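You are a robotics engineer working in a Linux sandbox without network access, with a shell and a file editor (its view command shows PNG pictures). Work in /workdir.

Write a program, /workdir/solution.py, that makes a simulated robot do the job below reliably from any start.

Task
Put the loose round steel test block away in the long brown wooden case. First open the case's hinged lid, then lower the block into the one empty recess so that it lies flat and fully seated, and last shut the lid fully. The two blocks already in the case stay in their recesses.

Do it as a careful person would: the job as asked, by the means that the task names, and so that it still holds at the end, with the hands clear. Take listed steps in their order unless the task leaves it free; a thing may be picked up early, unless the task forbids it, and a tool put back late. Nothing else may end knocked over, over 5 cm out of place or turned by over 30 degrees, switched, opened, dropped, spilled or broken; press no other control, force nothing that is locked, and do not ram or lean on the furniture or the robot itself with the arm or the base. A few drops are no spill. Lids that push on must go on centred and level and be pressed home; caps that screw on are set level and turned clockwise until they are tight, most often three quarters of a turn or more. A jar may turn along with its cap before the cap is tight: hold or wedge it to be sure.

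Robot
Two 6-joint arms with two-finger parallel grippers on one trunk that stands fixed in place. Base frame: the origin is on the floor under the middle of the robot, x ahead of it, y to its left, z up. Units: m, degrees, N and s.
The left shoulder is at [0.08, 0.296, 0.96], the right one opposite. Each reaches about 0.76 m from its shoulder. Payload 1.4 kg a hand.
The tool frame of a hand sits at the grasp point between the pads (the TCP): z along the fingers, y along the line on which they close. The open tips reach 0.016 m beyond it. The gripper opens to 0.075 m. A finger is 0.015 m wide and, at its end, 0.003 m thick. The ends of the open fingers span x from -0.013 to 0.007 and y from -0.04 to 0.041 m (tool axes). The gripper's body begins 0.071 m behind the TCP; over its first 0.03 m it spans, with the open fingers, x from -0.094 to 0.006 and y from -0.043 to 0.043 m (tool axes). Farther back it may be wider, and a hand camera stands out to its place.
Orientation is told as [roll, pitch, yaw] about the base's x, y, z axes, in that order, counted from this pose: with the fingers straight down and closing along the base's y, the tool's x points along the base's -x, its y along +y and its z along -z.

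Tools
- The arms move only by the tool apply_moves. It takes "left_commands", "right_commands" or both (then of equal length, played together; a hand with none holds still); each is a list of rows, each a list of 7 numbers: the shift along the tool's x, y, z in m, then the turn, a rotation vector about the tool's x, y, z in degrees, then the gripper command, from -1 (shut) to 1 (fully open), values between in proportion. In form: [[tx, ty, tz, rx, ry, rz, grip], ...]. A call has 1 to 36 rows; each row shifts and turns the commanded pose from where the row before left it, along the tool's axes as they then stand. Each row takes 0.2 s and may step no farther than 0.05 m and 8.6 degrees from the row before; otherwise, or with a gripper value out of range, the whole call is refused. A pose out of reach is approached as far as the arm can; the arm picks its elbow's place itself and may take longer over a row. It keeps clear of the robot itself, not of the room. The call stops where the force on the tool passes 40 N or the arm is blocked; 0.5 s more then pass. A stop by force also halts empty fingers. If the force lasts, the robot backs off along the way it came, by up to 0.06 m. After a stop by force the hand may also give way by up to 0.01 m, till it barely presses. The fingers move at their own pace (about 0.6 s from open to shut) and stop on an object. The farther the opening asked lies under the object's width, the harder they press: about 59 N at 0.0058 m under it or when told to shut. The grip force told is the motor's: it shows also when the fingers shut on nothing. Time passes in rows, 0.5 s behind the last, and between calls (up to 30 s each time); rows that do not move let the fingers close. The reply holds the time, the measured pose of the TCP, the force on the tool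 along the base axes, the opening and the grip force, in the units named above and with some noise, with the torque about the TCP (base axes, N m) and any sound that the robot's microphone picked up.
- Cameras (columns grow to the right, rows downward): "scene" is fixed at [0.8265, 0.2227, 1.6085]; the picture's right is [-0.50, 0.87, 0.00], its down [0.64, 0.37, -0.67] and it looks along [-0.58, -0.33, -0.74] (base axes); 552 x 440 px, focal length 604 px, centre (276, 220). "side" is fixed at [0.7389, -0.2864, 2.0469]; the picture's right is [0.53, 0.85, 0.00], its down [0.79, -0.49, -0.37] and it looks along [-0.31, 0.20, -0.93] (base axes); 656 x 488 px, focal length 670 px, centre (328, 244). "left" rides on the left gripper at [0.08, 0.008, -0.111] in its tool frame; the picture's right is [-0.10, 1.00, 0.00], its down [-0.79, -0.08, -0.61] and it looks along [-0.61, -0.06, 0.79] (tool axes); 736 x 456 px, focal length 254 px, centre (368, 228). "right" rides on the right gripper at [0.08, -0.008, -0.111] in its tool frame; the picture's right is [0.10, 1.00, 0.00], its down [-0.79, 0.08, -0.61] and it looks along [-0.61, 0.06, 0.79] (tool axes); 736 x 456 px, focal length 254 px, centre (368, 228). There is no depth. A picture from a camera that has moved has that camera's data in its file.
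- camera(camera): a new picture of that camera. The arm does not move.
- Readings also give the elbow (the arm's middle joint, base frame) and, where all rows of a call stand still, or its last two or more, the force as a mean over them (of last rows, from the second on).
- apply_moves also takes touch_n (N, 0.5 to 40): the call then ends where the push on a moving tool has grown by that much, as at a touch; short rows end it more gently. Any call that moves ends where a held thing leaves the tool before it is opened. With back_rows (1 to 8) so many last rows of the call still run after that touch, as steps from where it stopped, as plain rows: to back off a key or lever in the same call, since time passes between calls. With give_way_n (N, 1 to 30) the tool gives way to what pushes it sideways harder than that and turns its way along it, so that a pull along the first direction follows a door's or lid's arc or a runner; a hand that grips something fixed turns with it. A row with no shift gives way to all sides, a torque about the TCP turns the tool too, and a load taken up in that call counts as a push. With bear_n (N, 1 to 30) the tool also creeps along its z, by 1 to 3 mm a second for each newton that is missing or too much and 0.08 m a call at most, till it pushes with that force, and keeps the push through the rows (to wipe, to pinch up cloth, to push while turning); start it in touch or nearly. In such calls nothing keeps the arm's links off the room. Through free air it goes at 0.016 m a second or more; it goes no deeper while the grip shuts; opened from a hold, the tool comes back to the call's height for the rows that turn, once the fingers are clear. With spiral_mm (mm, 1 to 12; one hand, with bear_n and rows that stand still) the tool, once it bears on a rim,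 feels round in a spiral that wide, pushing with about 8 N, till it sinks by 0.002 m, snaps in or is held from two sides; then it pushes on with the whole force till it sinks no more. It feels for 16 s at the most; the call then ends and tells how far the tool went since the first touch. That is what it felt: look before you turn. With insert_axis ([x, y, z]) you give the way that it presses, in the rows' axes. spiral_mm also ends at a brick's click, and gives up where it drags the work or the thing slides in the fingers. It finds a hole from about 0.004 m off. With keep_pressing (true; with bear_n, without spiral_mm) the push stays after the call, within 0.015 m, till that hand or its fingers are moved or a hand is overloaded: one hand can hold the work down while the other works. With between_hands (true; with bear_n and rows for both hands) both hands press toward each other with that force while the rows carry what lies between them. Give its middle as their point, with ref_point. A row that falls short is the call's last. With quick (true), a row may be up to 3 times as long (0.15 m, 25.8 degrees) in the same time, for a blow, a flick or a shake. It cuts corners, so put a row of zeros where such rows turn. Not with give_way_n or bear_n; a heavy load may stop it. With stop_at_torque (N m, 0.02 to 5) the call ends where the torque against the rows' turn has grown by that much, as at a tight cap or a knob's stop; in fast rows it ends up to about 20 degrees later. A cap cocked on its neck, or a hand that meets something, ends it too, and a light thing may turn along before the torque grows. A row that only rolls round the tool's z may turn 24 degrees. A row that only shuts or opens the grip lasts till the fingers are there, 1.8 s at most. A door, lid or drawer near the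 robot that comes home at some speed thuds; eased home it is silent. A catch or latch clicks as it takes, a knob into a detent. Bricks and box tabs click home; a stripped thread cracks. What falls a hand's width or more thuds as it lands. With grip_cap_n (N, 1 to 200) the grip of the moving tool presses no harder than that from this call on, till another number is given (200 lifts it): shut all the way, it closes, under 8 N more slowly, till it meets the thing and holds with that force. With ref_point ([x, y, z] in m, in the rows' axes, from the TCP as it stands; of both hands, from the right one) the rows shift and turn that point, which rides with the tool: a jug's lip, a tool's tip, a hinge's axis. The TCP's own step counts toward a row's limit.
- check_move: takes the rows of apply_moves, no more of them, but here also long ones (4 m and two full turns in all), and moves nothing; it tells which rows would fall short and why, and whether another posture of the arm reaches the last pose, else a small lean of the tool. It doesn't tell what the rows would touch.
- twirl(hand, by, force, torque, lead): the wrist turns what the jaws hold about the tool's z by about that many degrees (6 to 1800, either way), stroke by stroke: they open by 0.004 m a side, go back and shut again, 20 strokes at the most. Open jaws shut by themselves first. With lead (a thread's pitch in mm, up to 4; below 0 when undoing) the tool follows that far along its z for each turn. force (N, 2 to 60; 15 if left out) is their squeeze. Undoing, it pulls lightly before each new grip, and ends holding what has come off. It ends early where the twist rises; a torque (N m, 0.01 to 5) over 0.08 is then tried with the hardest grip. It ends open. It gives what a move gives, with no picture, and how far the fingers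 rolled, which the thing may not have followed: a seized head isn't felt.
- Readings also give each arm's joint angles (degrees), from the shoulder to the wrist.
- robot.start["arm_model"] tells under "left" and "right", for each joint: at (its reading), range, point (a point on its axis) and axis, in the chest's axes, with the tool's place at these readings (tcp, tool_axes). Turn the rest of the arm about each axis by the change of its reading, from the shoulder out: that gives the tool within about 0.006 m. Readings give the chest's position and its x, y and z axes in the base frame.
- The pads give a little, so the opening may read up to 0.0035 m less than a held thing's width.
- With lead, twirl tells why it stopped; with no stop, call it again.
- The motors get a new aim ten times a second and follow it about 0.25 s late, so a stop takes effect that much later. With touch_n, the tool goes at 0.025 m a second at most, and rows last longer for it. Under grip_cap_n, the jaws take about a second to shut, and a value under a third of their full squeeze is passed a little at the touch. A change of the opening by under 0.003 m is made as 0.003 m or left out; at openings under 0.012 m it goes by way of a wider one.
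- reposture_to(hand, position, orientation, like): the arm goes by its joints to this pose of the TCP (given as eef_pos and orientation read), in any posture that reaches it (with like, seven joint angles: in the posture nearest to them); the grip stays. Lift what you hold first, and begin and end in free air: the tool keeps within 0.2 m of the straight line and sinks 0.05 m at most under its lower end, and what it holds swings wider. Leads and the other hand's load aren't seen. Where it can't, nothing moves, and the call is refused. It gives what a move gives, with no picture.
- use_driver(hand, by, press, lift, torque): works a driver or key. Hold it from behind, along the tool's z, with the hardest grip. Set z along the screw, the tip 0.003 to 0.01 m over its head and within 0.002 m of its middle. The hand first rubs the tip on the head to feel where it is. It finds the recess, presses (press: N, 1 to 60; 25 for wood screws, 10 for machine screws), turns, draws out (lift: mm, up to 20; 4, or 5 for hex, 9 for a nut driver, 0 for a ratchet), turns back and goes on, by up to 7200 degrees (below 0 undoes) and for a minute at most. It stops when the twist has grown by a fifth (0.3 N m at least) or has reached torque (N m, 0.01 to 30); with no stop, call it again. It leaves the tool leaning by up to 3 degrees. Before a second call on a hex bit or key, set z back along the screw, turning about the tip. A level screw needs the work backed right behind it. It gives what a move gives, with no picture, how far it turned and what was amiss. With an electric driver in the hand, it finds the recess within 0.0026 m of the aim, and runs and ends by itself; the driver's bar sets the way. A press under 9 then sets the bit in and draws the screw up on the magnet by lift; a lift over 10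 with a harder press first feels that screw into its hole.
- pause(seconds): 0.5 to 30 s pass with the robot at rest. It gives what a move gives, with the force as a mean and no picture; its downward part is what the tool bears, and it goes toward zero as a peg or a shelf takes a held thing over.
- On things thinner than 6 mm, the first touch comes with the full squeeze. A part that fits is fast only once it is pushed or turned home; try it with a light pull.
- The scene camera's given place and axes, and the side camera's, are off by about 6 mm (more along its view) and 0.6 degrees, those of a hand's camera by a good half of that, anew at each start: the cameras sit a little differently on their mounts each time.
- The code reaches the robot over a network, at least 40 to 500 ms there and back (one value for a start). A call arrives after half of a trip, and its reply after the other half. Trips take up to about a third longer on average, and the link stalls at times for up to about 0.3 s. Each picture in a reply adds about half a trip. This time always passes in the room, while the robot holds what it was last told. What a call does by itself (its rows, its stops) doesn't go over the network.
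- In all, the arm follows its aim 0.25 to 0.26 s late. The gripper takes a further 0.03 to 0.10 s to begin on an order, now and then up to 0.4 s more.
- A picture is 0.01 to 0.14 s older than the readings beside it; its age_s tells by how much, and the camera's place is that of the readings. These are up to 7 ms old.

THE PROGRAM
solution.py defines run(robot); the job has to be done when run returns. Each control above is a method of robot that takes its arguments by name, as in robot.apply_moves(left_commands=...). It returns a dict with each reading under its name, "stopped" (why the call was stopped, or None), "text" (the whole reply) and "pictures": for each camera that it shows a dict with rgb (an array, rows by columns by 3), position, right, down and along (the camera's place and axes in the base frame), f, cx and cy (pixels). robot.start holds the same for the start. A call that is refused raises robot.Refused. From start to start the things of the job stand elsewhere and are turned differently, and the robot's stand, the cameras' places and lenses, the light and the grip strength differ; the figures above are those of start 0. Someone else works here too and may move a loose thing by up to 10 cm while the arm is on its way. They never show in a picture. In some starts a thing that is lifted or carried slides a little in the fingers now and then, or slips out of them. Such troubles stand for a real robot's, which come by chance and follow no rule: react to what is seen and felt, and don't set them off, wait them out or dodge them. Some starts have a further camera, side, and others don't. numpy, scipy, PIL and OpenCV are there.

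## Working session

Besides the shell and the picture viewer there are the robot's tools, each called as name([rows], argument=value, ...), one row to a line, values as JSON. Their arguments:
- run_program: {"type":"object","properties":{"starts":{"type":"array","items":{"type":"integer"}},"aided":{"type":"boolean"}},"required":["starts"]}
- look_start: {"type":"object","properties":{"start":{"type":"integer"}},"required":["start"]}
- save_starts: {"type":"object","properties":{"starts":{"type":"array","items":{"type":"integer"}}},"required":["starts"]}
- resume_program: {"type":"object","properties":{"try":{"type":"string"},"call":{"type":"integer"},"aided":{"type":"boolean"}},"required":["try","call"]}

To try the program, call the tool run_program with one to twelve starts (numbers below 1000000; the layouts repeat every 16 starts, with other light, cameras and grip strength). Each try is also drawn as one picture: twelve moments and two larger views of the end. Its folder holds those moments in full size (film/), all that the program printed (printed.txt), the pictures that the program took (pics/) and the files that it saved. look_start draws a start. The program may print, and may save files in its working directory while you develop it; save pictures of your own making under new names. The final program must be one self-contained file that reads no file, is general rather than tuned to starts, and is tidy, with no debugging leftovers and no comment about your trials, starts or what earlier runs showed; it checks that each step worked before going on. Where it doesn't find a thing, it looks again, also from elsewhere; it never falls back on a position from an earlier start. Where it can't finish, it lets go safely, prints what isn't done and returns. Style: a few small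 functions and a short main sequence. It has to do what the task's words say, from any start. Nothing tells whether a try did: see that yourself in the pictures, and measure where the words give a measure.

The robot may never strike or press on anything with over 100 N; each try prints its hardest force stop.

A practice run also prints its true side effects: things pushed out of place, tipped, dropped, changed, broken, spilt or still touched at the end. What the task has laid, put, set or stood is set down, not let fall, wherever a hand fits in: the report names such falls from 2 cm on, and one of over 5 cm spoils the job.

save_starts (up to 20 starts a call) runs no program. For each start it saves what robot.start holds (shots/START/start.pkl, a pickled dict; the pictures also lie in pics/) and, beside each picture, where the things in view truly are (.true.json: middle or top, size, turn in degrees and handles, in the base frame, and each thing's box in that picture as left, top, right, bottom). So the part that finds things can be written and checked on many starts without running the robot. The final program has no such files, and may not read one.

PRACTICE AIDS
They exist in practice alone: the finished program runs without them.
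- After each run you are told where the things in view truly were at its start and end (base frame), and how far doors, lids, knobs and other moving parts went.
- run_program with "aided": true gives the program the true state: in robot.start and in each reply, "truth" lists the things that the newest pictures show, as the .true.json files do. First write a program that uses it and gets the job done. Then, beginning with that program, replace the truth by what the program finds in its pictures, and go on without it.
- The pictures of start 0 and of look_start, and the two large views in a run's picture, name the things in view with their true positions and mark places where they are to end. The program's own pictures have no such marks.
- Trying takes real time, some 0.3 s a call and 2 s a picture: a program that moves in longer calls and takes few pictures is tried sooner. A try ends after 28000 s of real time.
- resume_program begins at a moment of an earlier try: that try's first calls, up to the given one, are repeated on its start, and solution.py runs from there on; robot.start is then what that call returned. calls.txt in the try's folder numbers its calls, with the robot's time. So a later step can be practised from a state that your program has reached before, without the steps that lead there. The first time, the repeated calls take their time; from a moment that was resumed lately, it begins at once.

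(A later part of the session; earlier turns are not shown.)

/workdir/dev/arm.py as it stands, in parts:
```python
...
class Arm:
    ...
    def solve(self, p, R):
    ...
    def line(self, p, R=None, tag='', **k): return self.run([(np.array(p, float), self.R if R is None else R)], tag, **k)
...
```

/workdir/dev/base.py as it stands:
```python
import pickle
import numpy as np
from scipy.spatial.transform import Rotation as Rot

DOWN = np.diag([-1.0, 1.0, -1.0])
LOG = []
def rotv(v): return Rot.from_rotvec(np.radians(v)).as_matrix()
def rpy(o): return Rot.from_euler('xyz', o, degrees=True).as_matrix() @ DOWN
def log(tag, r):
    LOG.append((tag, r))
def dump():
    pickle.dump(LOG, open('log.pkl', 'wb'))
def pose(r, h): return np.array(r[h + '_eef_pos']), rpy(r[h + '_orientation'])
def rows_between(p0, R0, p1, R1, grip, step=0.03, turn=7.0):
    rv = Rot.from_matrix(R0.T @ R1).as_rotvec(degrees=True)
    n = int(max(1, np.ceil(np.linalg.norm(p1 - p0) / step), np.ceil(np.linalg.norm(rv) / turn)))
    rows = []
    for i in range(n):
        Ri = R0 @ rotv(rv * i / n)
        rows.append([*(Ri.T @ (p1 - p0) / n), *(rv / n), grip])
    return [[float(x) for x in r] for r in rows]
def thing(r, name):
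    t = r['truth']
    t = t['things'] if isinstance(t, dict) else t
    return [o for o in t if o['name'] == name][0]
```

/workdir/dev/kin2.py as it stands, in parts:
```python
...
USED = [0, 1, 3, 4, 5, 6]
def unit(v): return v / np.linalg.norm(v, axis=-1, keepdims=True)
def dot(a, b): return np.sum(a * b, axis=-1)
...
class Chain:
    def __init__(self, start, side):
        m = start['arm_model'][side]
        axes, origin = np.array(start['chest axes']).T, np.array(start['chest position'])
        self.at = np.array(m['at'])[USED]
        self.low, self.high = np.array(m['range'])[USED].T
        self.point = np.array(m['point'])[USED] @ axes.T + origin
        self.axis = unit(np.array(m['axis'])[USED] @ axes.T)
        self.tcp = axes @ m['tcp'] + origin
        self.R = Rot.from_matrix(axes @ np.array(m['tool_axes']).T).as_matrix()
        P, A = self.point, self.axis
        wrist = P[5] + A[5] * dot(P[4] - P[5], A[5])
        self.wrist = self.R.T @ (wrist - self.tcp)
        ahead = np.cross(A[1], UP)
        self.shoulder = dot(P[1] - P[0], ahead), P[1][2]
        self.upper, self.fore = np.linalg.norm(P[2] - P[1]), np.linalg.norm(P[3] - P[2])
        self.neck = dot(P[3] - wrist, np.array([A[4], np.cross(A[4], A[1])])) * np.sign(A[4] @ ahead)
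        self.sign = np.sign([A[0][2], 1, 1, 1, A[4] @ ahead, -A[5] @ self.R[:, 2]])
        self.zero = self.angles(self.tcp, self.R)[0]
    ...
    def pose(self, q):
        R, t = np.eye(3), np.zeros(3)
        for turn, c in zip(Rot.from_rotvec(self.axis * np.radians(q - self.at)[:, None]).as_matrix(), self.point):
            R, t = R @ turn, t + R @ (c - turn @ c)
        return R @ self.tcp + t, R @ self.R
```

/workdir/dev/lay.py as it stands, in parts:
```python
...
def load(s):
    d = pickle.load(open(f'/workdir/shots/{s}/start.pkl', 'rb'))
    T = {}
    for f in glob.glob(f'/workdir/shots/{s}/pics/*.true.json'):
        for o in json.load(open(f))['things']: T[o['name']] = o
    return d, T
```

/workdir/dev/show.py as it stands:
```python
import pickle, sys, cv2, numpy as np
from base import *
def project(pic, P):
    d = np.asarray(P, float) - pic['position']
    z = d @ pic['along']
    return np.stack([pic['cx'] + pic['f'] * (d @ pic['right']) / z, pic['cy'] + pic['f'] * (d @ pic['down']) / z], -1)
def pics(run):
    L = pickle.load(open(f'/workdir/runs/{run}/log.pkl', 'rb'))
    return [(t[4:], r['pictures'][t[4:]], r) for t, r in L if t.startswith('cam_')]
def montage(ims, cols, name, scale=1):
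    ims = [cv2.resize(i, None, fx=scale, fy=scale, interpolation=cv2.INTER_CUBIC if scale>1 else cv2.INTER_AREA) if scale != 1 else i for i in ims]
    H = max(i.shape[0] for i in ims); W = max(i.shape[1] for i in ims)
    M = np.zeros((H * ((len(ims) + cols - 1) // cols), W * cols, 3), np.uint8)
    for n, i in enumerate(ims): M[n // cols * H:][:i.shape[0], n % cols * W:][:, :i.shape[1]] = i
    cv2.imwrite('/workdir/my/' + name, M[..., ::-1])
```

```bash
cd /workdir/dev && cat > vis.py <<'EOF'
import cv2
import numpy as np
from scipy.spatial.transform import Rotation as Rot
from kin2 import *
TABLE = 0.8
HALF_L, HALF_W, RIM, LID_TOP = 0.125, 0.048, 0.016, 0.028
HINGE = np.array([0.0, 0.049, 0.016])
BEVEL = 0.002
LABEL = [0.06, 0.015]
def turn(x=0.0, y=0.0, z=0.0): return Rot.from_euler('xyz', [x, y, z], degrees=True).as_matrix()
def frame(R, p):
    T = np.eye(4); T[:3, :3], T[:3, 3] = R, p
    return T
def apply(T, pts): return np.asarray(pts) @ T[:3, :3].T + T[:3, 3]
def lid_frame(angle):
    R = turn(x=-angle)
    return frame(R, HINGE - R @ HINGE)
def project(pic, pts):
    d = (np.asarray(pts) - pic['position']) @ np.array([pic['right'], pic['down'], pic['along']]).T
    return pic['f'] * d[..., :2] / np.maximum(d[..., 2:], 1e-3) + [pic['cx'] - 0.5, pic['cy'] - 0.5]
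def sample(image, px):
    flat = np.float32(px).reshape(-1, px.shape[-2], 2)
    out = cv2.remap(image, flat, None, cv2.INTER_LINEAR, borderMode=cv2.BORDER_CONSTANT, borderValue=(np.nan,) * 4)
    return out.reshape(px.shape[:-1] + image.shape[2:])
def outline(T, low, high, eye, bevel=BEVEL):
    """Points on a box's silhouette: place, direction of the edge, outward direction."""
    mid, half = np.add(low, high) / 2, np.subtract(high, low) / 2 - bevel
    e = apply(np.linalg.inv(T), eye) - mid
    out = []
    for a, b, c in ((0, 1, 2), (1, 2, 0), (2, 0, 1)):
        for sb, sc in ((1, 1), (1, -1), (-1, 1), (-1, -1)):
            if half[a] < 0.003 or (sb * e[b] > half[b]) == (sc * e[c] > half[c]): continue
            corner, along = np.zeros(3), np.eye(3)[a]
            corner[[b, c]] = sb * half[b], sc * half[c]
            normal = unit(np.cross(along, e - corner))
            normal *= np.sign(normal @ corner)
            for s in np.linspace(-1, 1, int(half[a] / 0.002) + 2) * (half[a] - 0.002):
                out.append([apply(T, mid + corner + s * along + bevel * normal), T[:3, :3] @ along, T[:3, :3] @ normal])
    return np.array(out)
def hides(T, low, high, eye, pts):
    inv = np.linalg.inv(T); e = apply(inv, eye); d = apply(inv, pts) - e
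    a, b = (low - e) / d, (high - e) / d
    return np.minimum(a, b).max(1) < np.maximum(a, b).min(1)
def case_edges(eye, angle):
    low, high = np.array([-HALF_L, -HALF_W, 0]), np.array([HALF_L, HALF_W, LID_TOP])
    lid = lid_frame(angle)
    if angle < 1:
        edges = [outline(np.eye(4), low, high, eye)]
    else:
        boxes = [(np.eye(4), low, np.array([HALF_L, HALF_W, RIM])), (lid, low + [0, 0, RIM], high)]
        edges = []
        for box, (T, lo, hi) in zip(boxes, boxes[::-1]):
            E = outline(*box, eye)
            edges.append(E[~hides(T, lo - 0.003, hi + 0.003, eye, E[:, 0])])
    if apply(np.linalg.inv(lid), eye)[2] > LID_TOP + 0.03:
        edges.append(outline(lid, [-LABEL[0], -LABEL[1], LID_TOP - 1e-5], [*LABEL, LID_TOP], eye, 0) * [[1], [1], [-1]])
    return np.concatenate(edges)
def edge_pixels(pic, T, E):
    px = project(pic, apply(T, E[:, 0]))
    t = unit(project(pic, apply(T, E[:, 0] + 1e-3 * E[:, 1])) - px)
    n = t[:, ::-1] * [1, -1]
    return px, n * np.sign(dot(n, project(pic, apply(T, E[:, 0] + 1e-3 * E[:, 2])) - px))[:, None]
def nudge(T, d, about):
    R = Rot.from_rotvec(d[3:]).as_matrix()
    return frame(R, about - R @ about + d[:3]) @ T
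def woodness(rgb):
    r, g, b = cv2.GaussianBlur(np.float32(rgb), (0, 0), 0.8).transpose(2, 0, 1)
    return np.minimum(r - g, 2 * (g - b)) if 0 else r - g
def fit_case(pic, T0, angle, about, slack, dbg=None):
    wood = woodness(pic['rgb'])
    grey = cv2.GaussianBlur(np.float32(pic['rgb'][..., 1]), (0, 0), 0.8)
    light = np.percentile(grey, 70)
    E = case_edges(apply(np.linalg.inv(T0), pic['position']), angle)
    px, n = edge_pixels(pic, T0, E)
    soft = np.clip(cv2.GaussianBlur(wood, (0, 0), 1.5), -5, 15)
    reach = np.arange(-36, 37, 3.0)
    shifts = np.stack(np.meshgrid(reach, reach), -1).reshape(-1, 1, 2)
    score = np.nansum(sample(soft, px + shifts - 4 * n) - sample(soft, px + shifts + 4 * n), 1)
    sx, sy = shifts[score.argmax(), 0] / pic['f']
    T = nudge(T0, np.r_[0, 0, 0, sx * pic['down'] - sy * pic['right']], pic['position'])
    for width in (16, 12, 8, 5, 4, 3, 3):
        E = case_edges(apply(np.linalg.inv(T), pic['position']), angle)
        px, n = edge_pixels(pic, T, E)
        steps = np.arange(-width - 1, width + 1.1, 0.5)
        profile = sample(wood, px[:, None] + steps[:, None] * n[:, None])
        drop = np.nan_to_num(profile[:, :-4] - profile[:, 4:])
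        best = (drop * np.exp(-0.5 * (steps[2:-2] / width) ** 2)).argmax(1)
        near = np.maximum(drop - 0.6 * drop[np.arange(len(E)), best][:, None], 0) * (np.abs(np.arange(drop.shape[1]) - best[:, None]) <= 4)
        off = near @ steps[2:-2] / (near.sum(1) + 1e-9)
        found = px + off[:, None] * n
        good = (drop[np.arange(len(E)), best] > 8) & (sample(grey, (found + 3 * n)[None])[0] > 0.4 * light) & (sample(wood, (found - 2.5 * n)[None])[0] > 3)
        for _ in range(3):
            px = project(pic, apply(T, E[:, 0]))
            miss = dot(found - px, n)
            J = np.stack([dot(project(pic, apply(nudge(T, 1e-4 * d, about), E[:, 0])) - px, n) / 1e-4 for d in np.eye(6)], 1)
            scale = width / 5
            w = good / (1 + (miss / scale) ** 2) ** 2 / (3 * scale) ** 2
            D = T @ np.linalg.inv(T0)
            gone = np.r_[apply(D, about) - about, Rot.from_matrix(D[:3, :3]).as_rotvec()]
            H = J.T @ (J * w[:, None]) + np.diag(slack ** -2.0)
            T = nudge(T, np.linalg.solve(H, J.T @ (w * miss) - gone / slack ** 2), about)
    inl = good & (np.abs(miss) < 1.2)
    if dbg is not None: dbg.update(px=px, found=found, good=good, inl=inl, miss=miss, E=E, sd=np.sqrt(np.diag(np.linalg.inv(H))))
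    return T, inl.sum() / len(E)
EOF
cat > t_fit.py <<'EOF'
import sys, pickle
from vis import *
from base import pose, thing
from show import montage
np.set_printoptions(suppress=True, linewidth=200, precision=1)
def draw(p, d):
    im = cv2.resize(p['rgb'], None, fx=2, fy=2)
    for x, f, g, i in zip(d['px'], d['found'], d['good'], d['inl']):
        if np.abs(x).max() < 3000: cv2.circle(im, tuple(np.int32(x * 2 + 1)), 1, (0, 255, 0) if i else (255, 0, 0) if g else (0, 0, 255), -1)
    return im[:640, 200:1300]
ims = []
for run in sys.argv[1:]:
    L = pickle.load(open(f'../runs/{run}/log.pkl', 'rb'))
    for t, r in L:
        if t != 'cam_right': continue
        p = r['pictures']['right']; c = thing(r, 'test block case'); lid = thing(r, 'block case lid')
        T0 = frame(turn(z=c['yaw']), [*c['centre'][:2], TABLE]); P, R = pose(r['reading'], 'right')
        d = {}; T, q = fit_case(p, T0, lid['now'], P, np.array([.01, .01, .01, .06, .06, .06]), d)
        D = T0 @ np.linalg.inv(T)
        print(run, 'lid %3d q %.2f rms %.2f' % (lid['now'], q, d['miss'][d['inl']].std()), 'tcp true-read', (apply(D, P) - P) * 1000, 'rot', Rot.from_matrix(D[:3, :3]).as_rotvec(degrees=True), 'sd', d['sd'][:3] * 1000, np.degrees(d['sd'][3:]), np.array(r['reading']['right_joint angles'])[USED].round())
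        ims.append(draw(p, d))
pickle.dump(ims, open('/tmp/ims.pkl', 'wb'))
EOF
time python3 t_fit.py 003_start7 005_start7 008_start1 008_start8 | cut -c5-200
```

```text
start7 lid   0 q 0.78 rms 0.32 tcp true-read [ 0.2  1.7 -8.1] rot [-1.   0.2  3.4] sd [2.4 2.  1.5] [0.8 0.7 0.3] [ 14.  22.  77.  80.  90. -71.]
start7 lid   0 q 0.62 rms 0.32 tcp true-read [ 0.3  0.7 -6.2] rot [-1.2  0.5  3.2] sd [2.1 1.  0.9] [0.6 0.6 0.4] [ 14.  23.  91.  65.  90. -71.]
start7 lid   0 q 0.48 rms 0.42 tcp true-read [ 1.4  0.5 -5.8] rot [-1.3  1.   3.2] sd [1.5 0.6 0.8] [0.6 0.5 0.4] [ 14.  25.  98.  56.  90. -71.]
start7 lid   0 q 0.64 rms 0.20 tcp true-read [ 1.   3.5 -7.8] rot [-0.7 -0.5  3.4] sd [1.3 0.7 0.6] [0.4 0.3 0.5] [ -0.  20.  99.  60.  66. -85.]
start7 lid   0 q 0.76 rms 0.20 tcp true-read [ 1.9  4.8 -6.7] rot [-0.4 -2.   2.3] sd [1.8 0.7 0.6] [0.3 0.2 0.7] [ -12.   25.  100.   62.   46. -101.]
start7 lid   0 q 0.59 rms 0.36 tcp true-read [ 1.2  1.1 -6.4] rot [-1.2  0.6  3.5] sd [1.4 0.9 0.9] [0.6 0.4 0.3] [ 14.  23.  92.  64.  90. -72.]
start7 lid   0 q 0.39 rms 0.50 tcp true-read [-2.6 -0.8 -5.7] rot [-1.5 -0.5  1. ] sd [3.2 0.5 0.8] [0.5 0.7 1. ] [  8.  23. 110.  40.  79. -76.]
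start7 lid   0 q 0.35 rms 0.48 tcp true-read [ 0.4  0.2 -4.6] rot [-2.2  0.2  1.8] sd [1.2 0.5 0.6] [0.4 0.3 0.4] [  9.  23. 111.  40.  79. -75.]
start7 lid   7 q 0.36 rms 0.57 tcp true-read [-0.2  1.9 -6.5] rot [-1.9 -0.   1.8] sd [1.2 0.6 0.6] [0.4 0.3 0.4] [  7.  25. 104.  49.  77. -78.]
start7 lid  23 q 0.40 rms 0.50 tcp true-read [-1.9 -0.3 -7.7] rot [-1.5 -1.   0.8] sd [1.9 0.8 0.7] [0.4 0.4 0.6] [  9.  24.  99.  56.  77. -76.]
start7 lid  54 q 0.64 rms 0.26 tcp true-read [ 7.  -1.9 -9.4] rot [-0.3  0.1  3.4] sd [1.3 1.2 0.8] [0.6 0.3 0.2] [ 15.  23.  90.  64.  78. -69.]
start7 lid  81 q 0.47 rms 0.19 tcp true-read [ 2.6 -2.6 -8.1] rot [-1.4 -0.2  3.1] sd [1.2 0.6 0.4] [0.4 0.3 0.3] [ 21.  25.  83.  66.  77. -63.]
start7 lid  98 q 0.38 rms 0.27 tcp true-read [-3.5 -4.8 -5.7] rot [-0.2 -2.1  1.2] sd [2.4 0.7 0.4] [0.9 0.8 0.8] [ 25.  28.  79.  66.  77. -60.]
start7 lid 105 q 0.43 rms 0.31 tcp true-read [-0.3 -1.1 -5.8] rot [-1.8 -0.7  2.7] sd [1.7 0.9 0.3] [0.7 0.5 0.5] [ 23.  27.  77.  71.  77. -62.]
start7 lid 105 q 0.66 rms 0.35 tcp true-read [ 0.9 -1.9 -5. ] rot [-0.1 -0.3  3.8] sd [1.3 1.  0.7] [0.4 0.4 0.2] [ 22.  27.  75.  77.  90. -64.]
start7 lid 105 q 0.60 rms 0.10 tcp true-read [ 1.4  1.3 -2.3] rot [-1.  -0.2  3.4] sd [1.5 0.8 0.6] [0.5 0.5 0.3] [  9.  20.  94.  62.  71. -76.]
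start7 lid 105 q 0.56 rms 0.31 tcp true-read [-0.1 -1.9 -5.6] rot [-0.8  0.5  4.1] sd [3.6 1.6 1.4] [0.8 0.7 0.2] [14. 34. 68. 78. 90. 18.]
start7 lid 105 q 0.40 rms 0.21 tcp true-read [ 1.4 -1.2 -3.2] rot [-1.4  1.2  4. ] sd [2.2 0.6 0.3] [0.8 0.6 0.2] [14. 36. 84. 60. 90. 18.]
start7 lid 105 q 0.46 rms 0.14 tcp true-read [ 0.7 -3.9 -5.9] rot [-3.4  2.   2.6] sd [2.3 0.5 0.6] [0.5 0.5 0.2] [ 20.  12. 125.  11. 103.  20.]
start1 lid   0 q 0.69 rms 0.34 tcp true-read [ -0.5  -4.2 -11.4] rot [-0.3  2.9 -1.3] sd [0.9 1.5 0.6] [0.3 0.4 0.6] [ 31.  35.  77.  39. 100.  18.]
start1 lid   0 q 0.66 rms 0.37 tcp true-read [ -1.2  -3.8 -11.1] rot [-0.2  3.  -0.9] sd [0.8 1.3 0.5] [0.3 0.3 0.5] [ 31.  38.  76.  38. 100.  18.]
start1 lid   0 q 0.63 rms 0.35 tcp true-read [ -1.3  -3.3 -12. ] rot [-0.3  3.  -0.9] sd [0.9 1.7 0.6] [0.3 0.4 0.6] [ 32.  36.  78.  39. 100.  18.]
start1 lid   0 q 0.68 rms 0.40 tcp true-read [ -1.3  -2.2 -11.5] rot [-0.4  3.  -1.1] sd [0.8 1.6 0.6] [0.3 0.3 0.6] [ 32.  37.  75.  40. 100.  19.]
start1 lid   0 q 0.76 rms 0.38 tcp true-read [  1.1  -5.4 -14.6] rot [ 0.1  2.7 -0.5] sd [0.8 1.3 0.5] [0.2 0.3 0.5] [ 35.  32.  83.  28. 116.  30.]
start1 lid   0 q 0.77 rms 0.40 tcp true-read [ -1.1  -2.5 -14.7] rot [ 0.2  2.5 -0.3] sd [0.9 1.5 0.5] [0.3 0.4 0.5] [ 33.  31.  83.  28. 115.  28.]
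start1 lid   0 q 0.70 rms 0.38 tcp true-read [  2.   -5.6 -14.3] rot [-0.   2.9 -0.4] sd [0.8 1.3 0.5] [0.2 0.3 0.5] [ 36.  32.  81.  30. 117.  31.]
start1 lid   0 q 0.73 rms 0.36 tcp true-read [  0.6  -2.7 -14.6] rot [ 0.1  2.8 -0.3] sd [0.8 1.3 0.5] [0.2 0.3 0.5] [ 34.  30.  84.  28. 116.  29.]
start1 lid   0 q 0.65 rms 0.33 tcp true-read [ -0.7  -1.2 -16.8] rot [-0.1  3.2  0.2] sd [0.6 0.7 0.3] [0.2 0.2 0.3] [28. 27. 97. -3. 92.  2.]
start1 lid   0 q 0.47 rms 0.22 tcp true-read [ -1.5  -2.4 -15.7] rot [-0.2  2.6 -0.6] sd [1.5 1.4 0.6] [0.4 0.3 0.8] [29. 26. 99. -5. 92.  2.]
start1 lid   0 q 0.63 rms 0.43 tcp true-read [  0.7  -3.3 -16.7] rot [-0.1  3.2 -0. ] sd [0.6 0.8 0.3] [0.2 0.2 0.4] [29. 27. 97. -3. 92.  1.]
start1 lid   0 q 0.63 rms 0.40 tcp true-read [  0.9  -3.5 -15.7] rot [-0.   3.2  0.1] sd [0.6 0.7 0.3] [0.2 0.2 0.4] [28. 26. 99. -5. 91.  0.]
start1 lid   0 q 0.64 rms 0.34 tcp true-read [ -0.8  -5.7 -12.5] rot [ 0.1  2.8 -0.8] sd [0.7 1.6 0.4] [0.3 0.3 0.7] [ 31.  38.  84.  25. 101.  17.]
start1 lid   0 q 0.47 rms 0.57 tcp true-read [  2.2  -4.3 -12.7] rot [-0.7  3.6  0.2] sd [0.7 2.5 0.5] [0.4 0.4 0.9] [ 32.  37.  85.  26. 102.  17.]
start1 lid   0 q 0.46 rms 0.36 tcp true-read [  4.3  -0.8 -12.3] rot [-0.6  4.3 -1. ] sd [1.1 3.7 0.5] [0.6 0.3 1.1] [ 32.  39.  85.  24. 101.  17.]
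start1 lid   0 q 0.64 rms 0.33 tcp true-read [ -0.3  -4.5 -12.9] rot [-0.3  3.  -1. ] sd [0.6 1.1 0.3] [0.2 0.3 0.5] [ 32.  40.  79.  28. 101.  17.]
start8 lid   0 q 0.69 rms 0.33 tcp true-read [ 1.2  6.9 -7.9] rot [-0.3  0.6 -1.1] sd [1.2 1.2 0.6] [0.3 0.3 0.5] [ 21.  38.  74.  42.  77. -24.]
start8 lid   0 q 0.64 rms 0.33 tcp true-read [ 2.   4.5 -7.9] rot [-0.3  0.9 -1.2] sd [1.4 1.3 0.7] [0.4 0.4 0.6] [ 20.  35.  79.  40.  77. -25.]
start8 lid   0 q 0.69 rms 0.33 tcp true-read [ 1.2  5.6 -7.6] rot [-0.5  0.5 -1.4] sd [1.3 1.1 0.5] [0.3 0.3 0.5] [ 20.  39.  71.  43.  77. -25.]
start8 lid   0 q 0.66 rms 0.35 tcp true-read [ 1.5  6.2 -8.2] rot [-0.3  0.9 -0.9] sd [1.3 1.2 0.7] [0.3 0.4 0.6] [ 20.  38.  74.  42.  77. -24.]
start8 lid   0 q 0.75 rms 0.33 tcp true-read [ 3.5  3.2 -6.4] rot [ 0.   0.7 -1.1] sd [1.  1.  0.4] [0.3 0.3 0.4] [22. 29. 89. 19. 82. -8.]
start8 lid   0 q 0.73 rms 0.34 tcp true-read [ 3.8  3.7 -6.4] rot [-0.1  0.7 -1.1] sd [0.9 0.9 0.4] [0.2 0.3 0.4] [22. 29. 87. 19. 82. -8.]
start8 lid   0 q 0.74 rms 0.33 tcp true-read [ 2.5  5.7 -6.6] rot [-0.1  0.7 -0.9] sd [0.9 1.  0.4] [0.2 0.3 0.4] [22. 28. 91. 17. 82. -8.]
start8 lid   0 q 0.73 rms 0.34 tcp true-read [ 4.   3.3 -6.4] rot [-0.1  0.8 -1.2] sd [0.8 1.  0.4] [0.2 0.3 0.4] [23. 28. 90. 18. 83. -7.]
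start8 lid   0 q 0.38 rms 0.09 tcp true-read [-2.9  4.5 -2.7] rot [-0.2  0.8 -1.2] sd [1.7 2.  1.5] [0.4 0.4 0.7] [ 17.  34.  83.  14.  52. -28.]
start8 lid   0 q 0.33 rms 0.09 tcp true-read [-1.3  2.3 -2.8] rot [-0.2  0.7 -1.4] sd [1.8 2.1 1.6] [0.5 0.4 0.8] [ 17.  35.  82.  12.  51. -28.]
start8 lid   0 q 0.22 rms 0.09 tcp true-read [ 0.4  1.3 -1.8] rot [-0.1  1.2 -0.7] sd [5.8 6.4 3.6] [0.7 1.3 1.5] [ 17.  34.  80.  14.  51. -27.]
start8 lid   0 q 0.35 rms 0.08 tcp true-read [-1.4  2.  -3.1] rot [-0.2  0.7 -1.4] sd [1.7 2.  1.4] [0.4 0.4 0.7] [ 17.  34.  84.  12.  51. -27.]
start8 lid   0 q 0.68 rms 0.34 tcp true-read [ 1.4  3.7 -7. ] rot [-0.2  0.6 -1.1] sd [1.2 1.  0.4] [0.3 0.3 0.6] [ 21.  40.  80.  28.  74. -23.]
start8 lid   0 q 0.63 rms 0.34 tcp true-read [ 2.   3.2 -7.7] rot [-0.2  0.9 -0.9] sd [1.  1.1 0.4] [0.3 0.3 0.6] [ 22.  39.  83.  27.  75. -22.]
start8 lid   0 q 0.71 rms 0.34 tcp true-read [ 2.   3.2 -7. ] rot [-0.   0.6 -1. ] sd [1.  0.8 0.3] [0.3 0.3 0.5] [ 21.  42.  74.  31.  75. -23.]
start8 lid   0 q 0.76 rms 0.37 tcp true-read [ 1.6  3.5 -7.3] rot [ 0.   0.4 -1.1] sd [0.8 0.8 0.3] [0.3 0.3 0.4] [ 22.  41.  72.  34.  75. -22.]
real	0m5.676s
user	0m3.982s
sys	0m0.925s
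```

```bash
cd /workdir/dev && python3 -c "
from show import *
ims=pickle.load(open('/tmp/ims.pkl','rb'))
montage([ims[i][:,:950] for i in (2,7,15,18,33,43)],2,'a.png',1)
"
```

```text
(no output)
```

View /workdir/my/a.png

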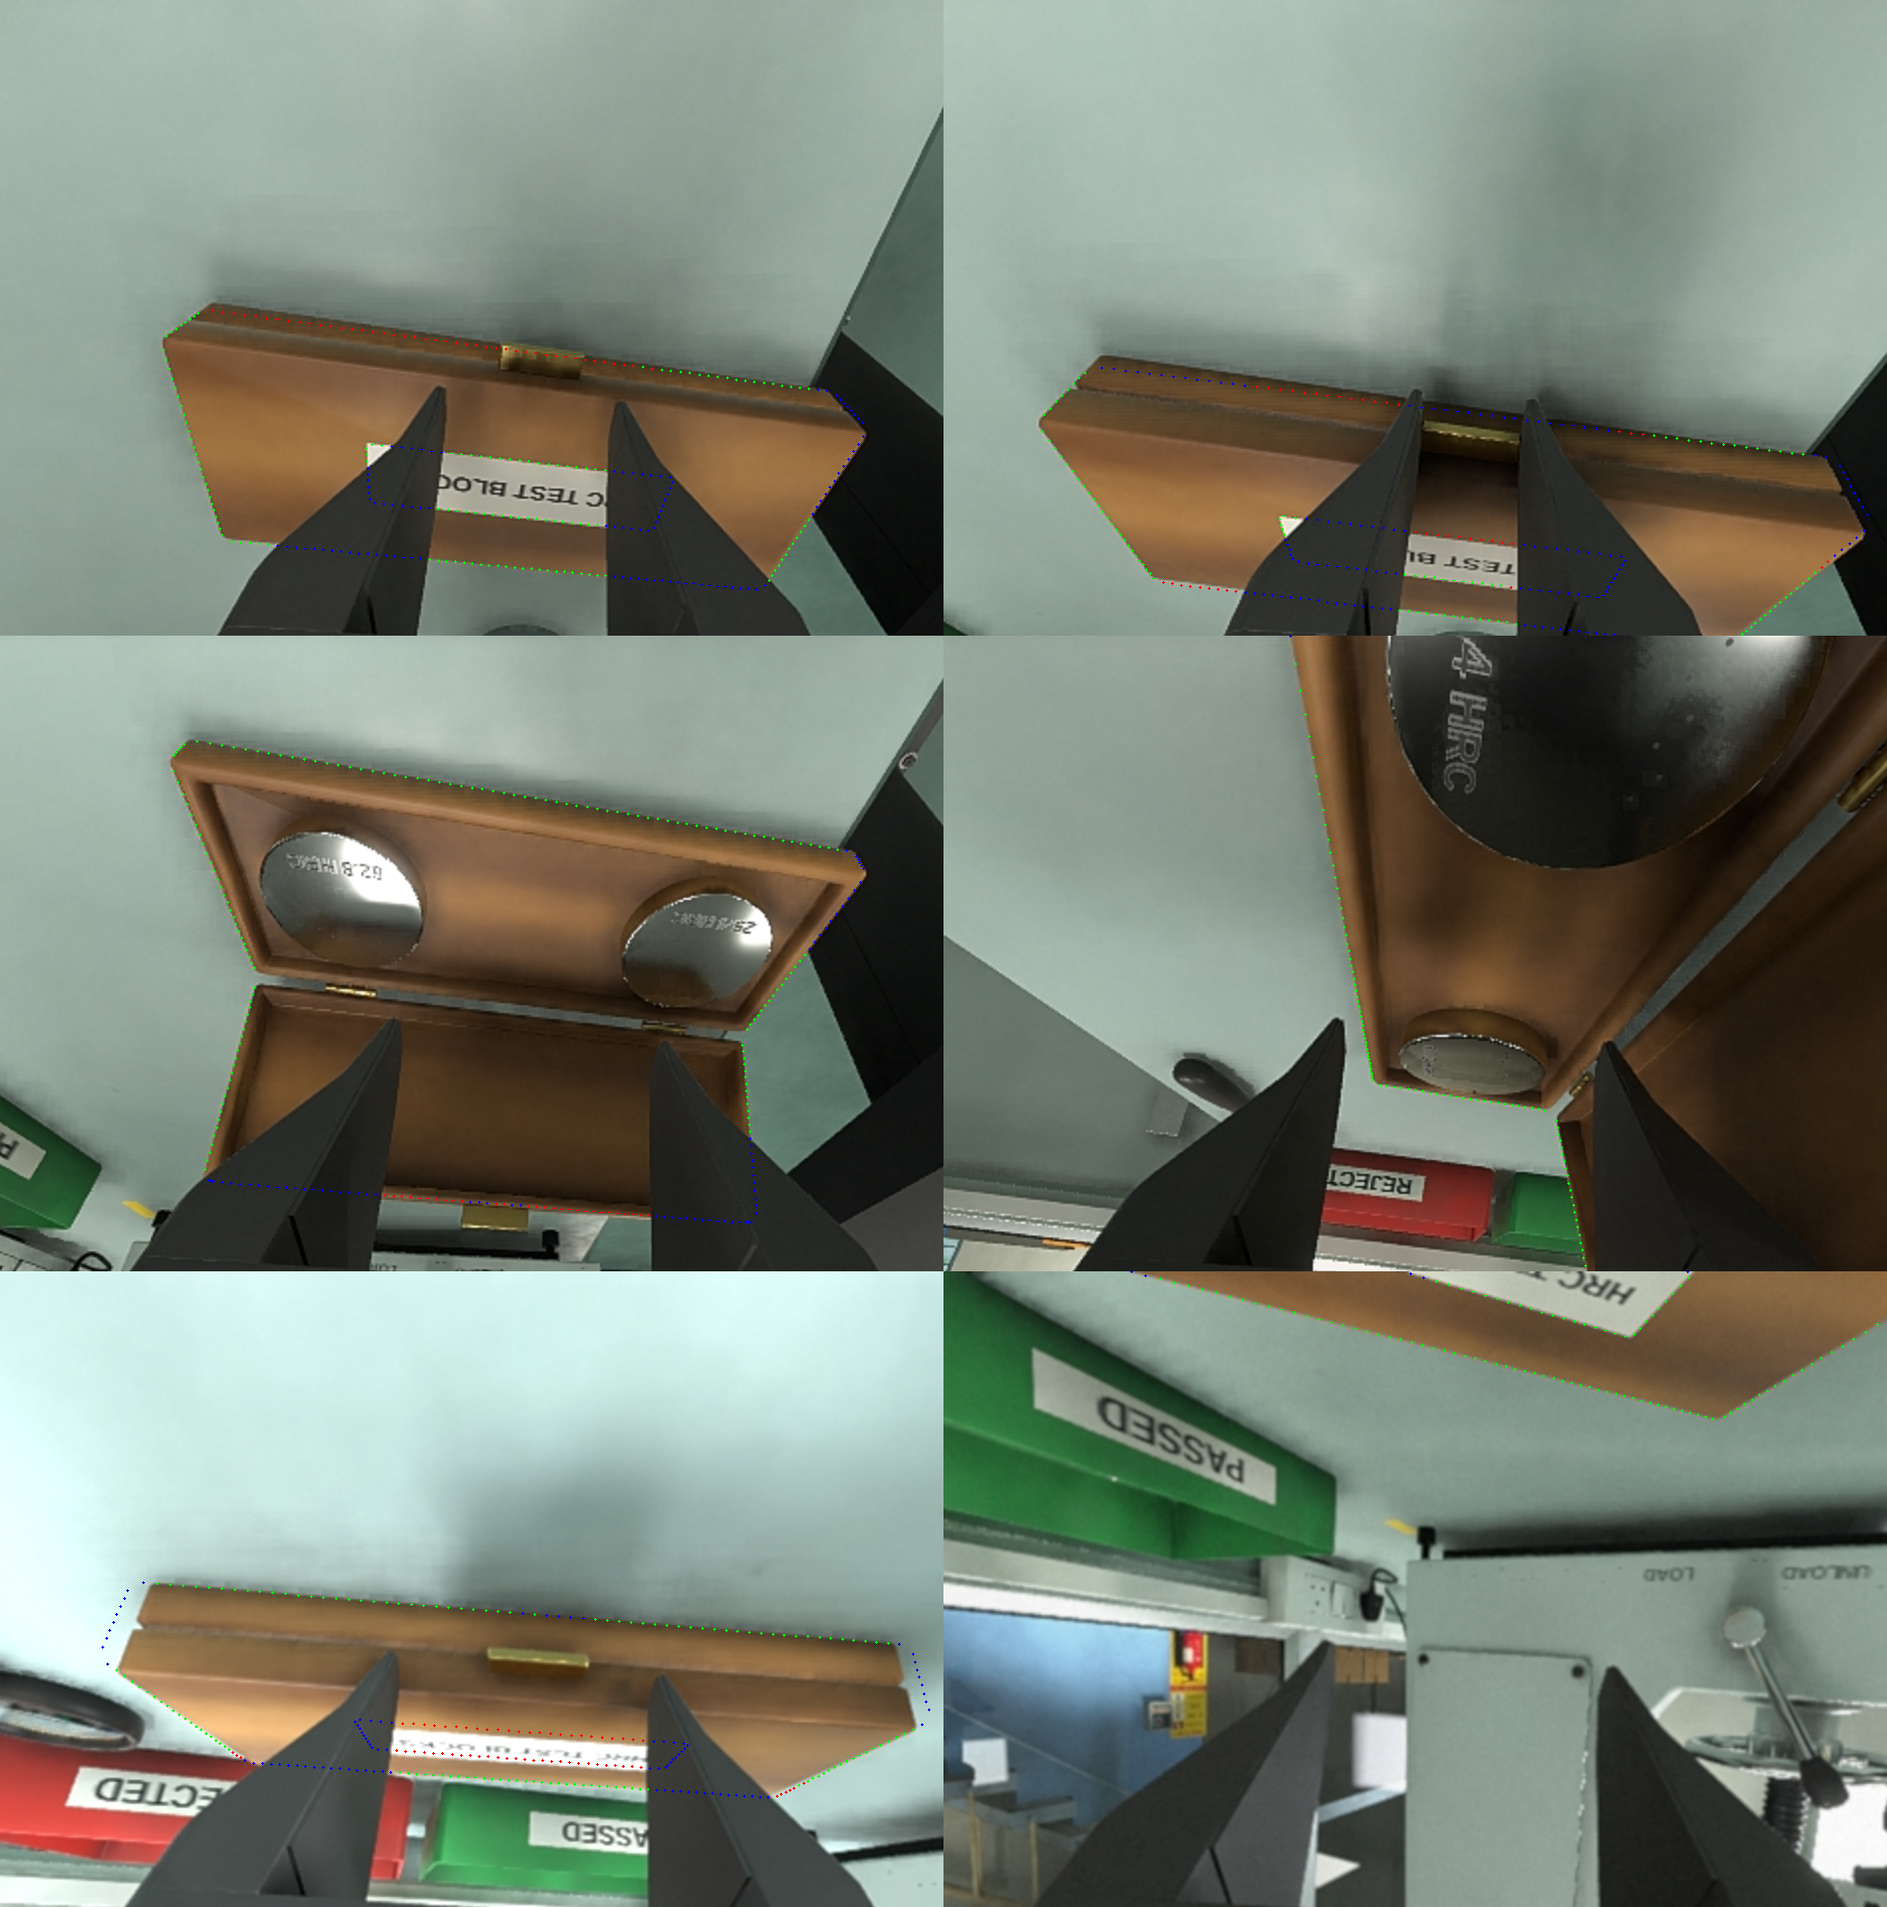

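```bash
cd /workdir/dev && cat > cal.py <<'EOF'
import sys, pickle, vis
from vis import *
from base import pose, thing
D=[]
for run in ('003_start7','005_start7','008_start1','008_start8'):
    L = pickle.load(open(f'../runs/{run}/log.pkl', 'rb'))
    A=[r for t,r in L if t=='cam_right']
    for r in (A if len(A)<14 else A[::4]):
        c = thing(r, 'test block case')
        D.append((r['pictures']['right'], frame(turn(z=c['yaw']), [*c['centre'][:2], TABLE]), thing(r, 'block case lid')['now'], pose(r['reading'], 'right')[0]))
def ev():
    s=[];m=[]
    for p,T0,a,P in D:
        d={}; T,q=fit_case(p,T0,a,P,np.array([.01,.01,.01,.06,.06,.06]),d)
        s.append(np.mean(d['good']/(1+(d['miss']/0.4)**2))); m.append(d['miss'][d['inl']].std())
    return np.mean(s), np.mean(m)
def setb(b): vis.outline.__defaults__=(b,)
for name,vals in [('LID_TOP',[.030,.031,.032,.033,.034]),('BEVEL',[.001,.002,.003,.004]),('L0',[.059,.06,.061]),('L1',[.0145,.015,.0155]),('LID_TOP',[.030,.0305,.031,.0315,.032,.033]),('HALF_W',[.0475,.048,.0485])]:
    res=[]
    def put(v):
        if name=='BEVEL': setb(v)
        elif name in('L0','L1'): vis.LABEL[int(name[1])]=v
        else: setattr(vis,name,v)
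    for v in vals: put(v); res.append(ev())
    put(vals[int(np.argmax([r[0] for r in res]))])
    print(name,[(v,round(float(r[0]),3),round(float(r[1]),2)) for v,r in zip(vals,res)])
EOF
time python3 cal.py
```

```text
LID_TOP [(0.03, 0.481, 0.29), (0.031, 0.519, 0.3), (0.032, 0.567, 0.24), (0.033, 0.563, 0.24), (0.034, 0.545, 0.26)]
BEVEL [(0.001, 0.551, 0.26), (0.002, 0.567, 0.24), (0.003, 0.57, 0.22), (0.004, 0.551, 0.24)]
L0 [(0.059, 0.553, 0.25), (0.06, 0.57, 0.22), (0.061, 0.555, 0.25)]
L1 [(0.0145, 0.553, 0.25), (0.015, 0.57, 0.22), (0.0155, 0.559, 0.23)]
LID_TOP [(0.03, 0.486, 0.28), (0.0305, 0.493, 0.3), (0.031, 0.516, 0.3), (0.0315, 0.538, 0.27), (0.032, 0.57, 0.22), (0.033, 0.587, 0.22)]
HALF_W [(0.0475, 0.584, 0.22), (0.048, 0.587, 0.22), (0.0485, 0.562, 0.24)]
real	0m41.686s
user	0m37.562s
sys	0m2.148s
```

```bash
cd /workdir/dev && sed -i 's/0.016, 0.028$/0.016, 0.0325/; s/^BEVEL = 0.002/BEVEL = 0.0025/' vis.py && python3 t_fit.py 003_start7 005_start7 008_start1 | cut -c10-100 | awk 'NR<=19 || NR%3==0' && cat > t_tab.py <<'EOF'
import pickle, itertools
from vis import *
from base import pose, thing
from show import montage
ims=[]
for run,idx in (('003_start7',(2,4)),('005_start7',(4,9,11)),('008_start1',(14,))):
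    L = pickle.load(open(f'../runs/{run}/log.pkl', 'rb')); A=[r for t,r in L if t=='cam_right']
    for i in idx:
        r=A[i]; p=r['pictures']['right']; c = thing(r, 'test block case'); a=thing(r, 'block case lid')['now']
        T,q=fit_case(p,frame(turn(z=c['yaw']), [*c['centre'][:2], TABLE]),a,pose(r['reading'], 'right')[0],np.array([.01,.01,.01,.06,.06,.06]))
        V=np.array(list(itertools.product((-.015,.015),(-.048,-.060),(.020,.024))))
        px=project(p,apply(T@lid_frame(a),V)); cx,cy=px.mean(0).astype(int); k=6
        im=cv2.resize(np.uint8(255*(p['rgb'][cy-30:cy+30,cx-45:cx+45]/255.)**.7),None,fx=k,fy=k,interpolation=cv2.INTER_CUBIC)
        px=((px-[cx-45,cy-30])+.5)*k
        for i,j in itertools.combinations(range(8),2):
            if bin(i^j).count('1')==1: cv2.line(im,tuple(np.int32(px[i])),tuple(np.int32(px[j])),(255,0,255),1)
        ims.append(im)
montage(ims,3,'a.png')
EOF
python3 t_tab.py
```

```text
7 lid   0 q 0.84 rms 0.19 tcp true-read [ 1.2  1.4 -1.6] rot [-1.4  0.6  3.7] sd [2.3 2.2 1
7 lid   0 q 0.73 rms 0.17 tcp true-read [ 1.4  0.6 -1.7] rot [-1.3  0.8  3.7] sd [1.8 0.9 0
7 lid   0 q 0.64 rms 0.20 tcp true-read [ 1.9  0.2 -1.8] rot [-1.1  0.9  3.8] sd [1.3 0.5 0
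7 lid   0 q 0.86 rms 0.19 tcp true-read [ 1.3  4.  -3.5] rot [-0.8 -0.5  3.5] sd [1.  0.5 0
7 lid   0 q 0.85 rms 0.18 tcp true-read [ 2.2  6.2 -2.2] rot [-0.6 -1.9  2.5] sd [1.3 0.6 0
7 lid   0 q 0.71 rms 0.19 tcp true-read [ 1.9  1.2 -2. ] rot [-1.3  0.7  3.9] sd [1.2 0.9 0
7 lid   0 q 0.53 rms 0.10 tcp true-read [ 1.8 -1.  -1.3] rot [-1.5 -0.   3.4] sd [2.1 0.3 0
7 lid   0 q 0.51 rms 0.10 tcp true-read [ 1.9 -0.8 -1.4] rot [-1.4  0.1  3.2] sd [1.  0.3 0
7 lid   7 q 0.58 rms 0.13 tcp true-read [ 1.7  0.4 -3. ] rot [-0.9  0.1  3.3] sd [0.9 0.3 0
7 lid  23 q 0.66 rms 0.24 tcp true-read [ 2.7 -0.4 -3.5] rot [-0.9  0.3  3.4] sd [0.9 0.4 0
7 lid  54 q 0.82 rms 0.27 tcp true-read [ 3.  -3.  -2.6] rot [-0.8  0.2  3.4] sd [0.9 0.7 0
7 lid  81 q 0.61 rms 0.33 tcp true-read [ 2.7 -3.1 -3.2] rot [-1.3 -0.2  3.2] sd [1.  0.5 0
7 lid  98 q 0.42 rms 0.20 tcp true-read [ 1.1 -3.5 -3.5] rot [-1.  -0.9  2.6] sd [2.7 0.6 0
7 lid 105 q 0.53 rms 0.30 tcp true-read [ 2.  -0.5 -4.1] rot [-1.6 -0.2  3.4] sd [1.5 0.7 0
7 lid 105 q 0.73 rms 0.21 tcp true-read [ 2.6 -0.2 -3. ] rot [-0.8  0.5  3.9] sd [1.1 0.9 0
7 lid 105 q 0.71 rms 0.33 tcp true-read [ 2.9  2.6 -2.6] rot [-1.7  0.3  3.7] sd [1.3 0.7 0
7 lid 105 q 0.59 rms 0.10 tcp true-read [ 1.5 -0.7 -3.2] rot [-1.1  1.5  3.9] sd [2.3 1.3 0
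7 lid 105 q 0.40 rms 0.10 tcp true-read [ 1.1 -0.9 -2.2] rot [-1.3  1.6  3.9] sd [1.7 0.6 0
7 lid 105 q 0.46 rms 0.13 tcp true-read [ 0.7 -3.8 -6. ] rot [-3.4  2.   2.6] sd [2.3 0.5 0
1 lid   0 q 0.89 rms 0.31 tcp true-read [-0.8 -3.9 -6.9] rot [-0.1  3.  -0.9] sd [0.5 1.1 0
1 lid   0 q 0.96 rms 0.31 tcp true-read [  2.1  -4.9 -10.3] rot [-0.   2.9 -0.5] sd [0.5 1.
1 lid   0 q 0.95 rms 0.28 tcp true-read [  1.1  -2.4 -10.3] rot [ 0.   2.8 -0.3] sd [0.5 1.
1 lid   0 q 0.62 rms 0.32 tcp true-read [  1.2  -3.4 -12.5] rot [-0.1  3.3  0. ] sd [0.6 0.
1 lid   0 q 0.79 rms 0.27 tcp true-read [-0.3 -4.  -8.8] rot [-0.4  3.1 -1.1] sd [0.5 1.6 0
```

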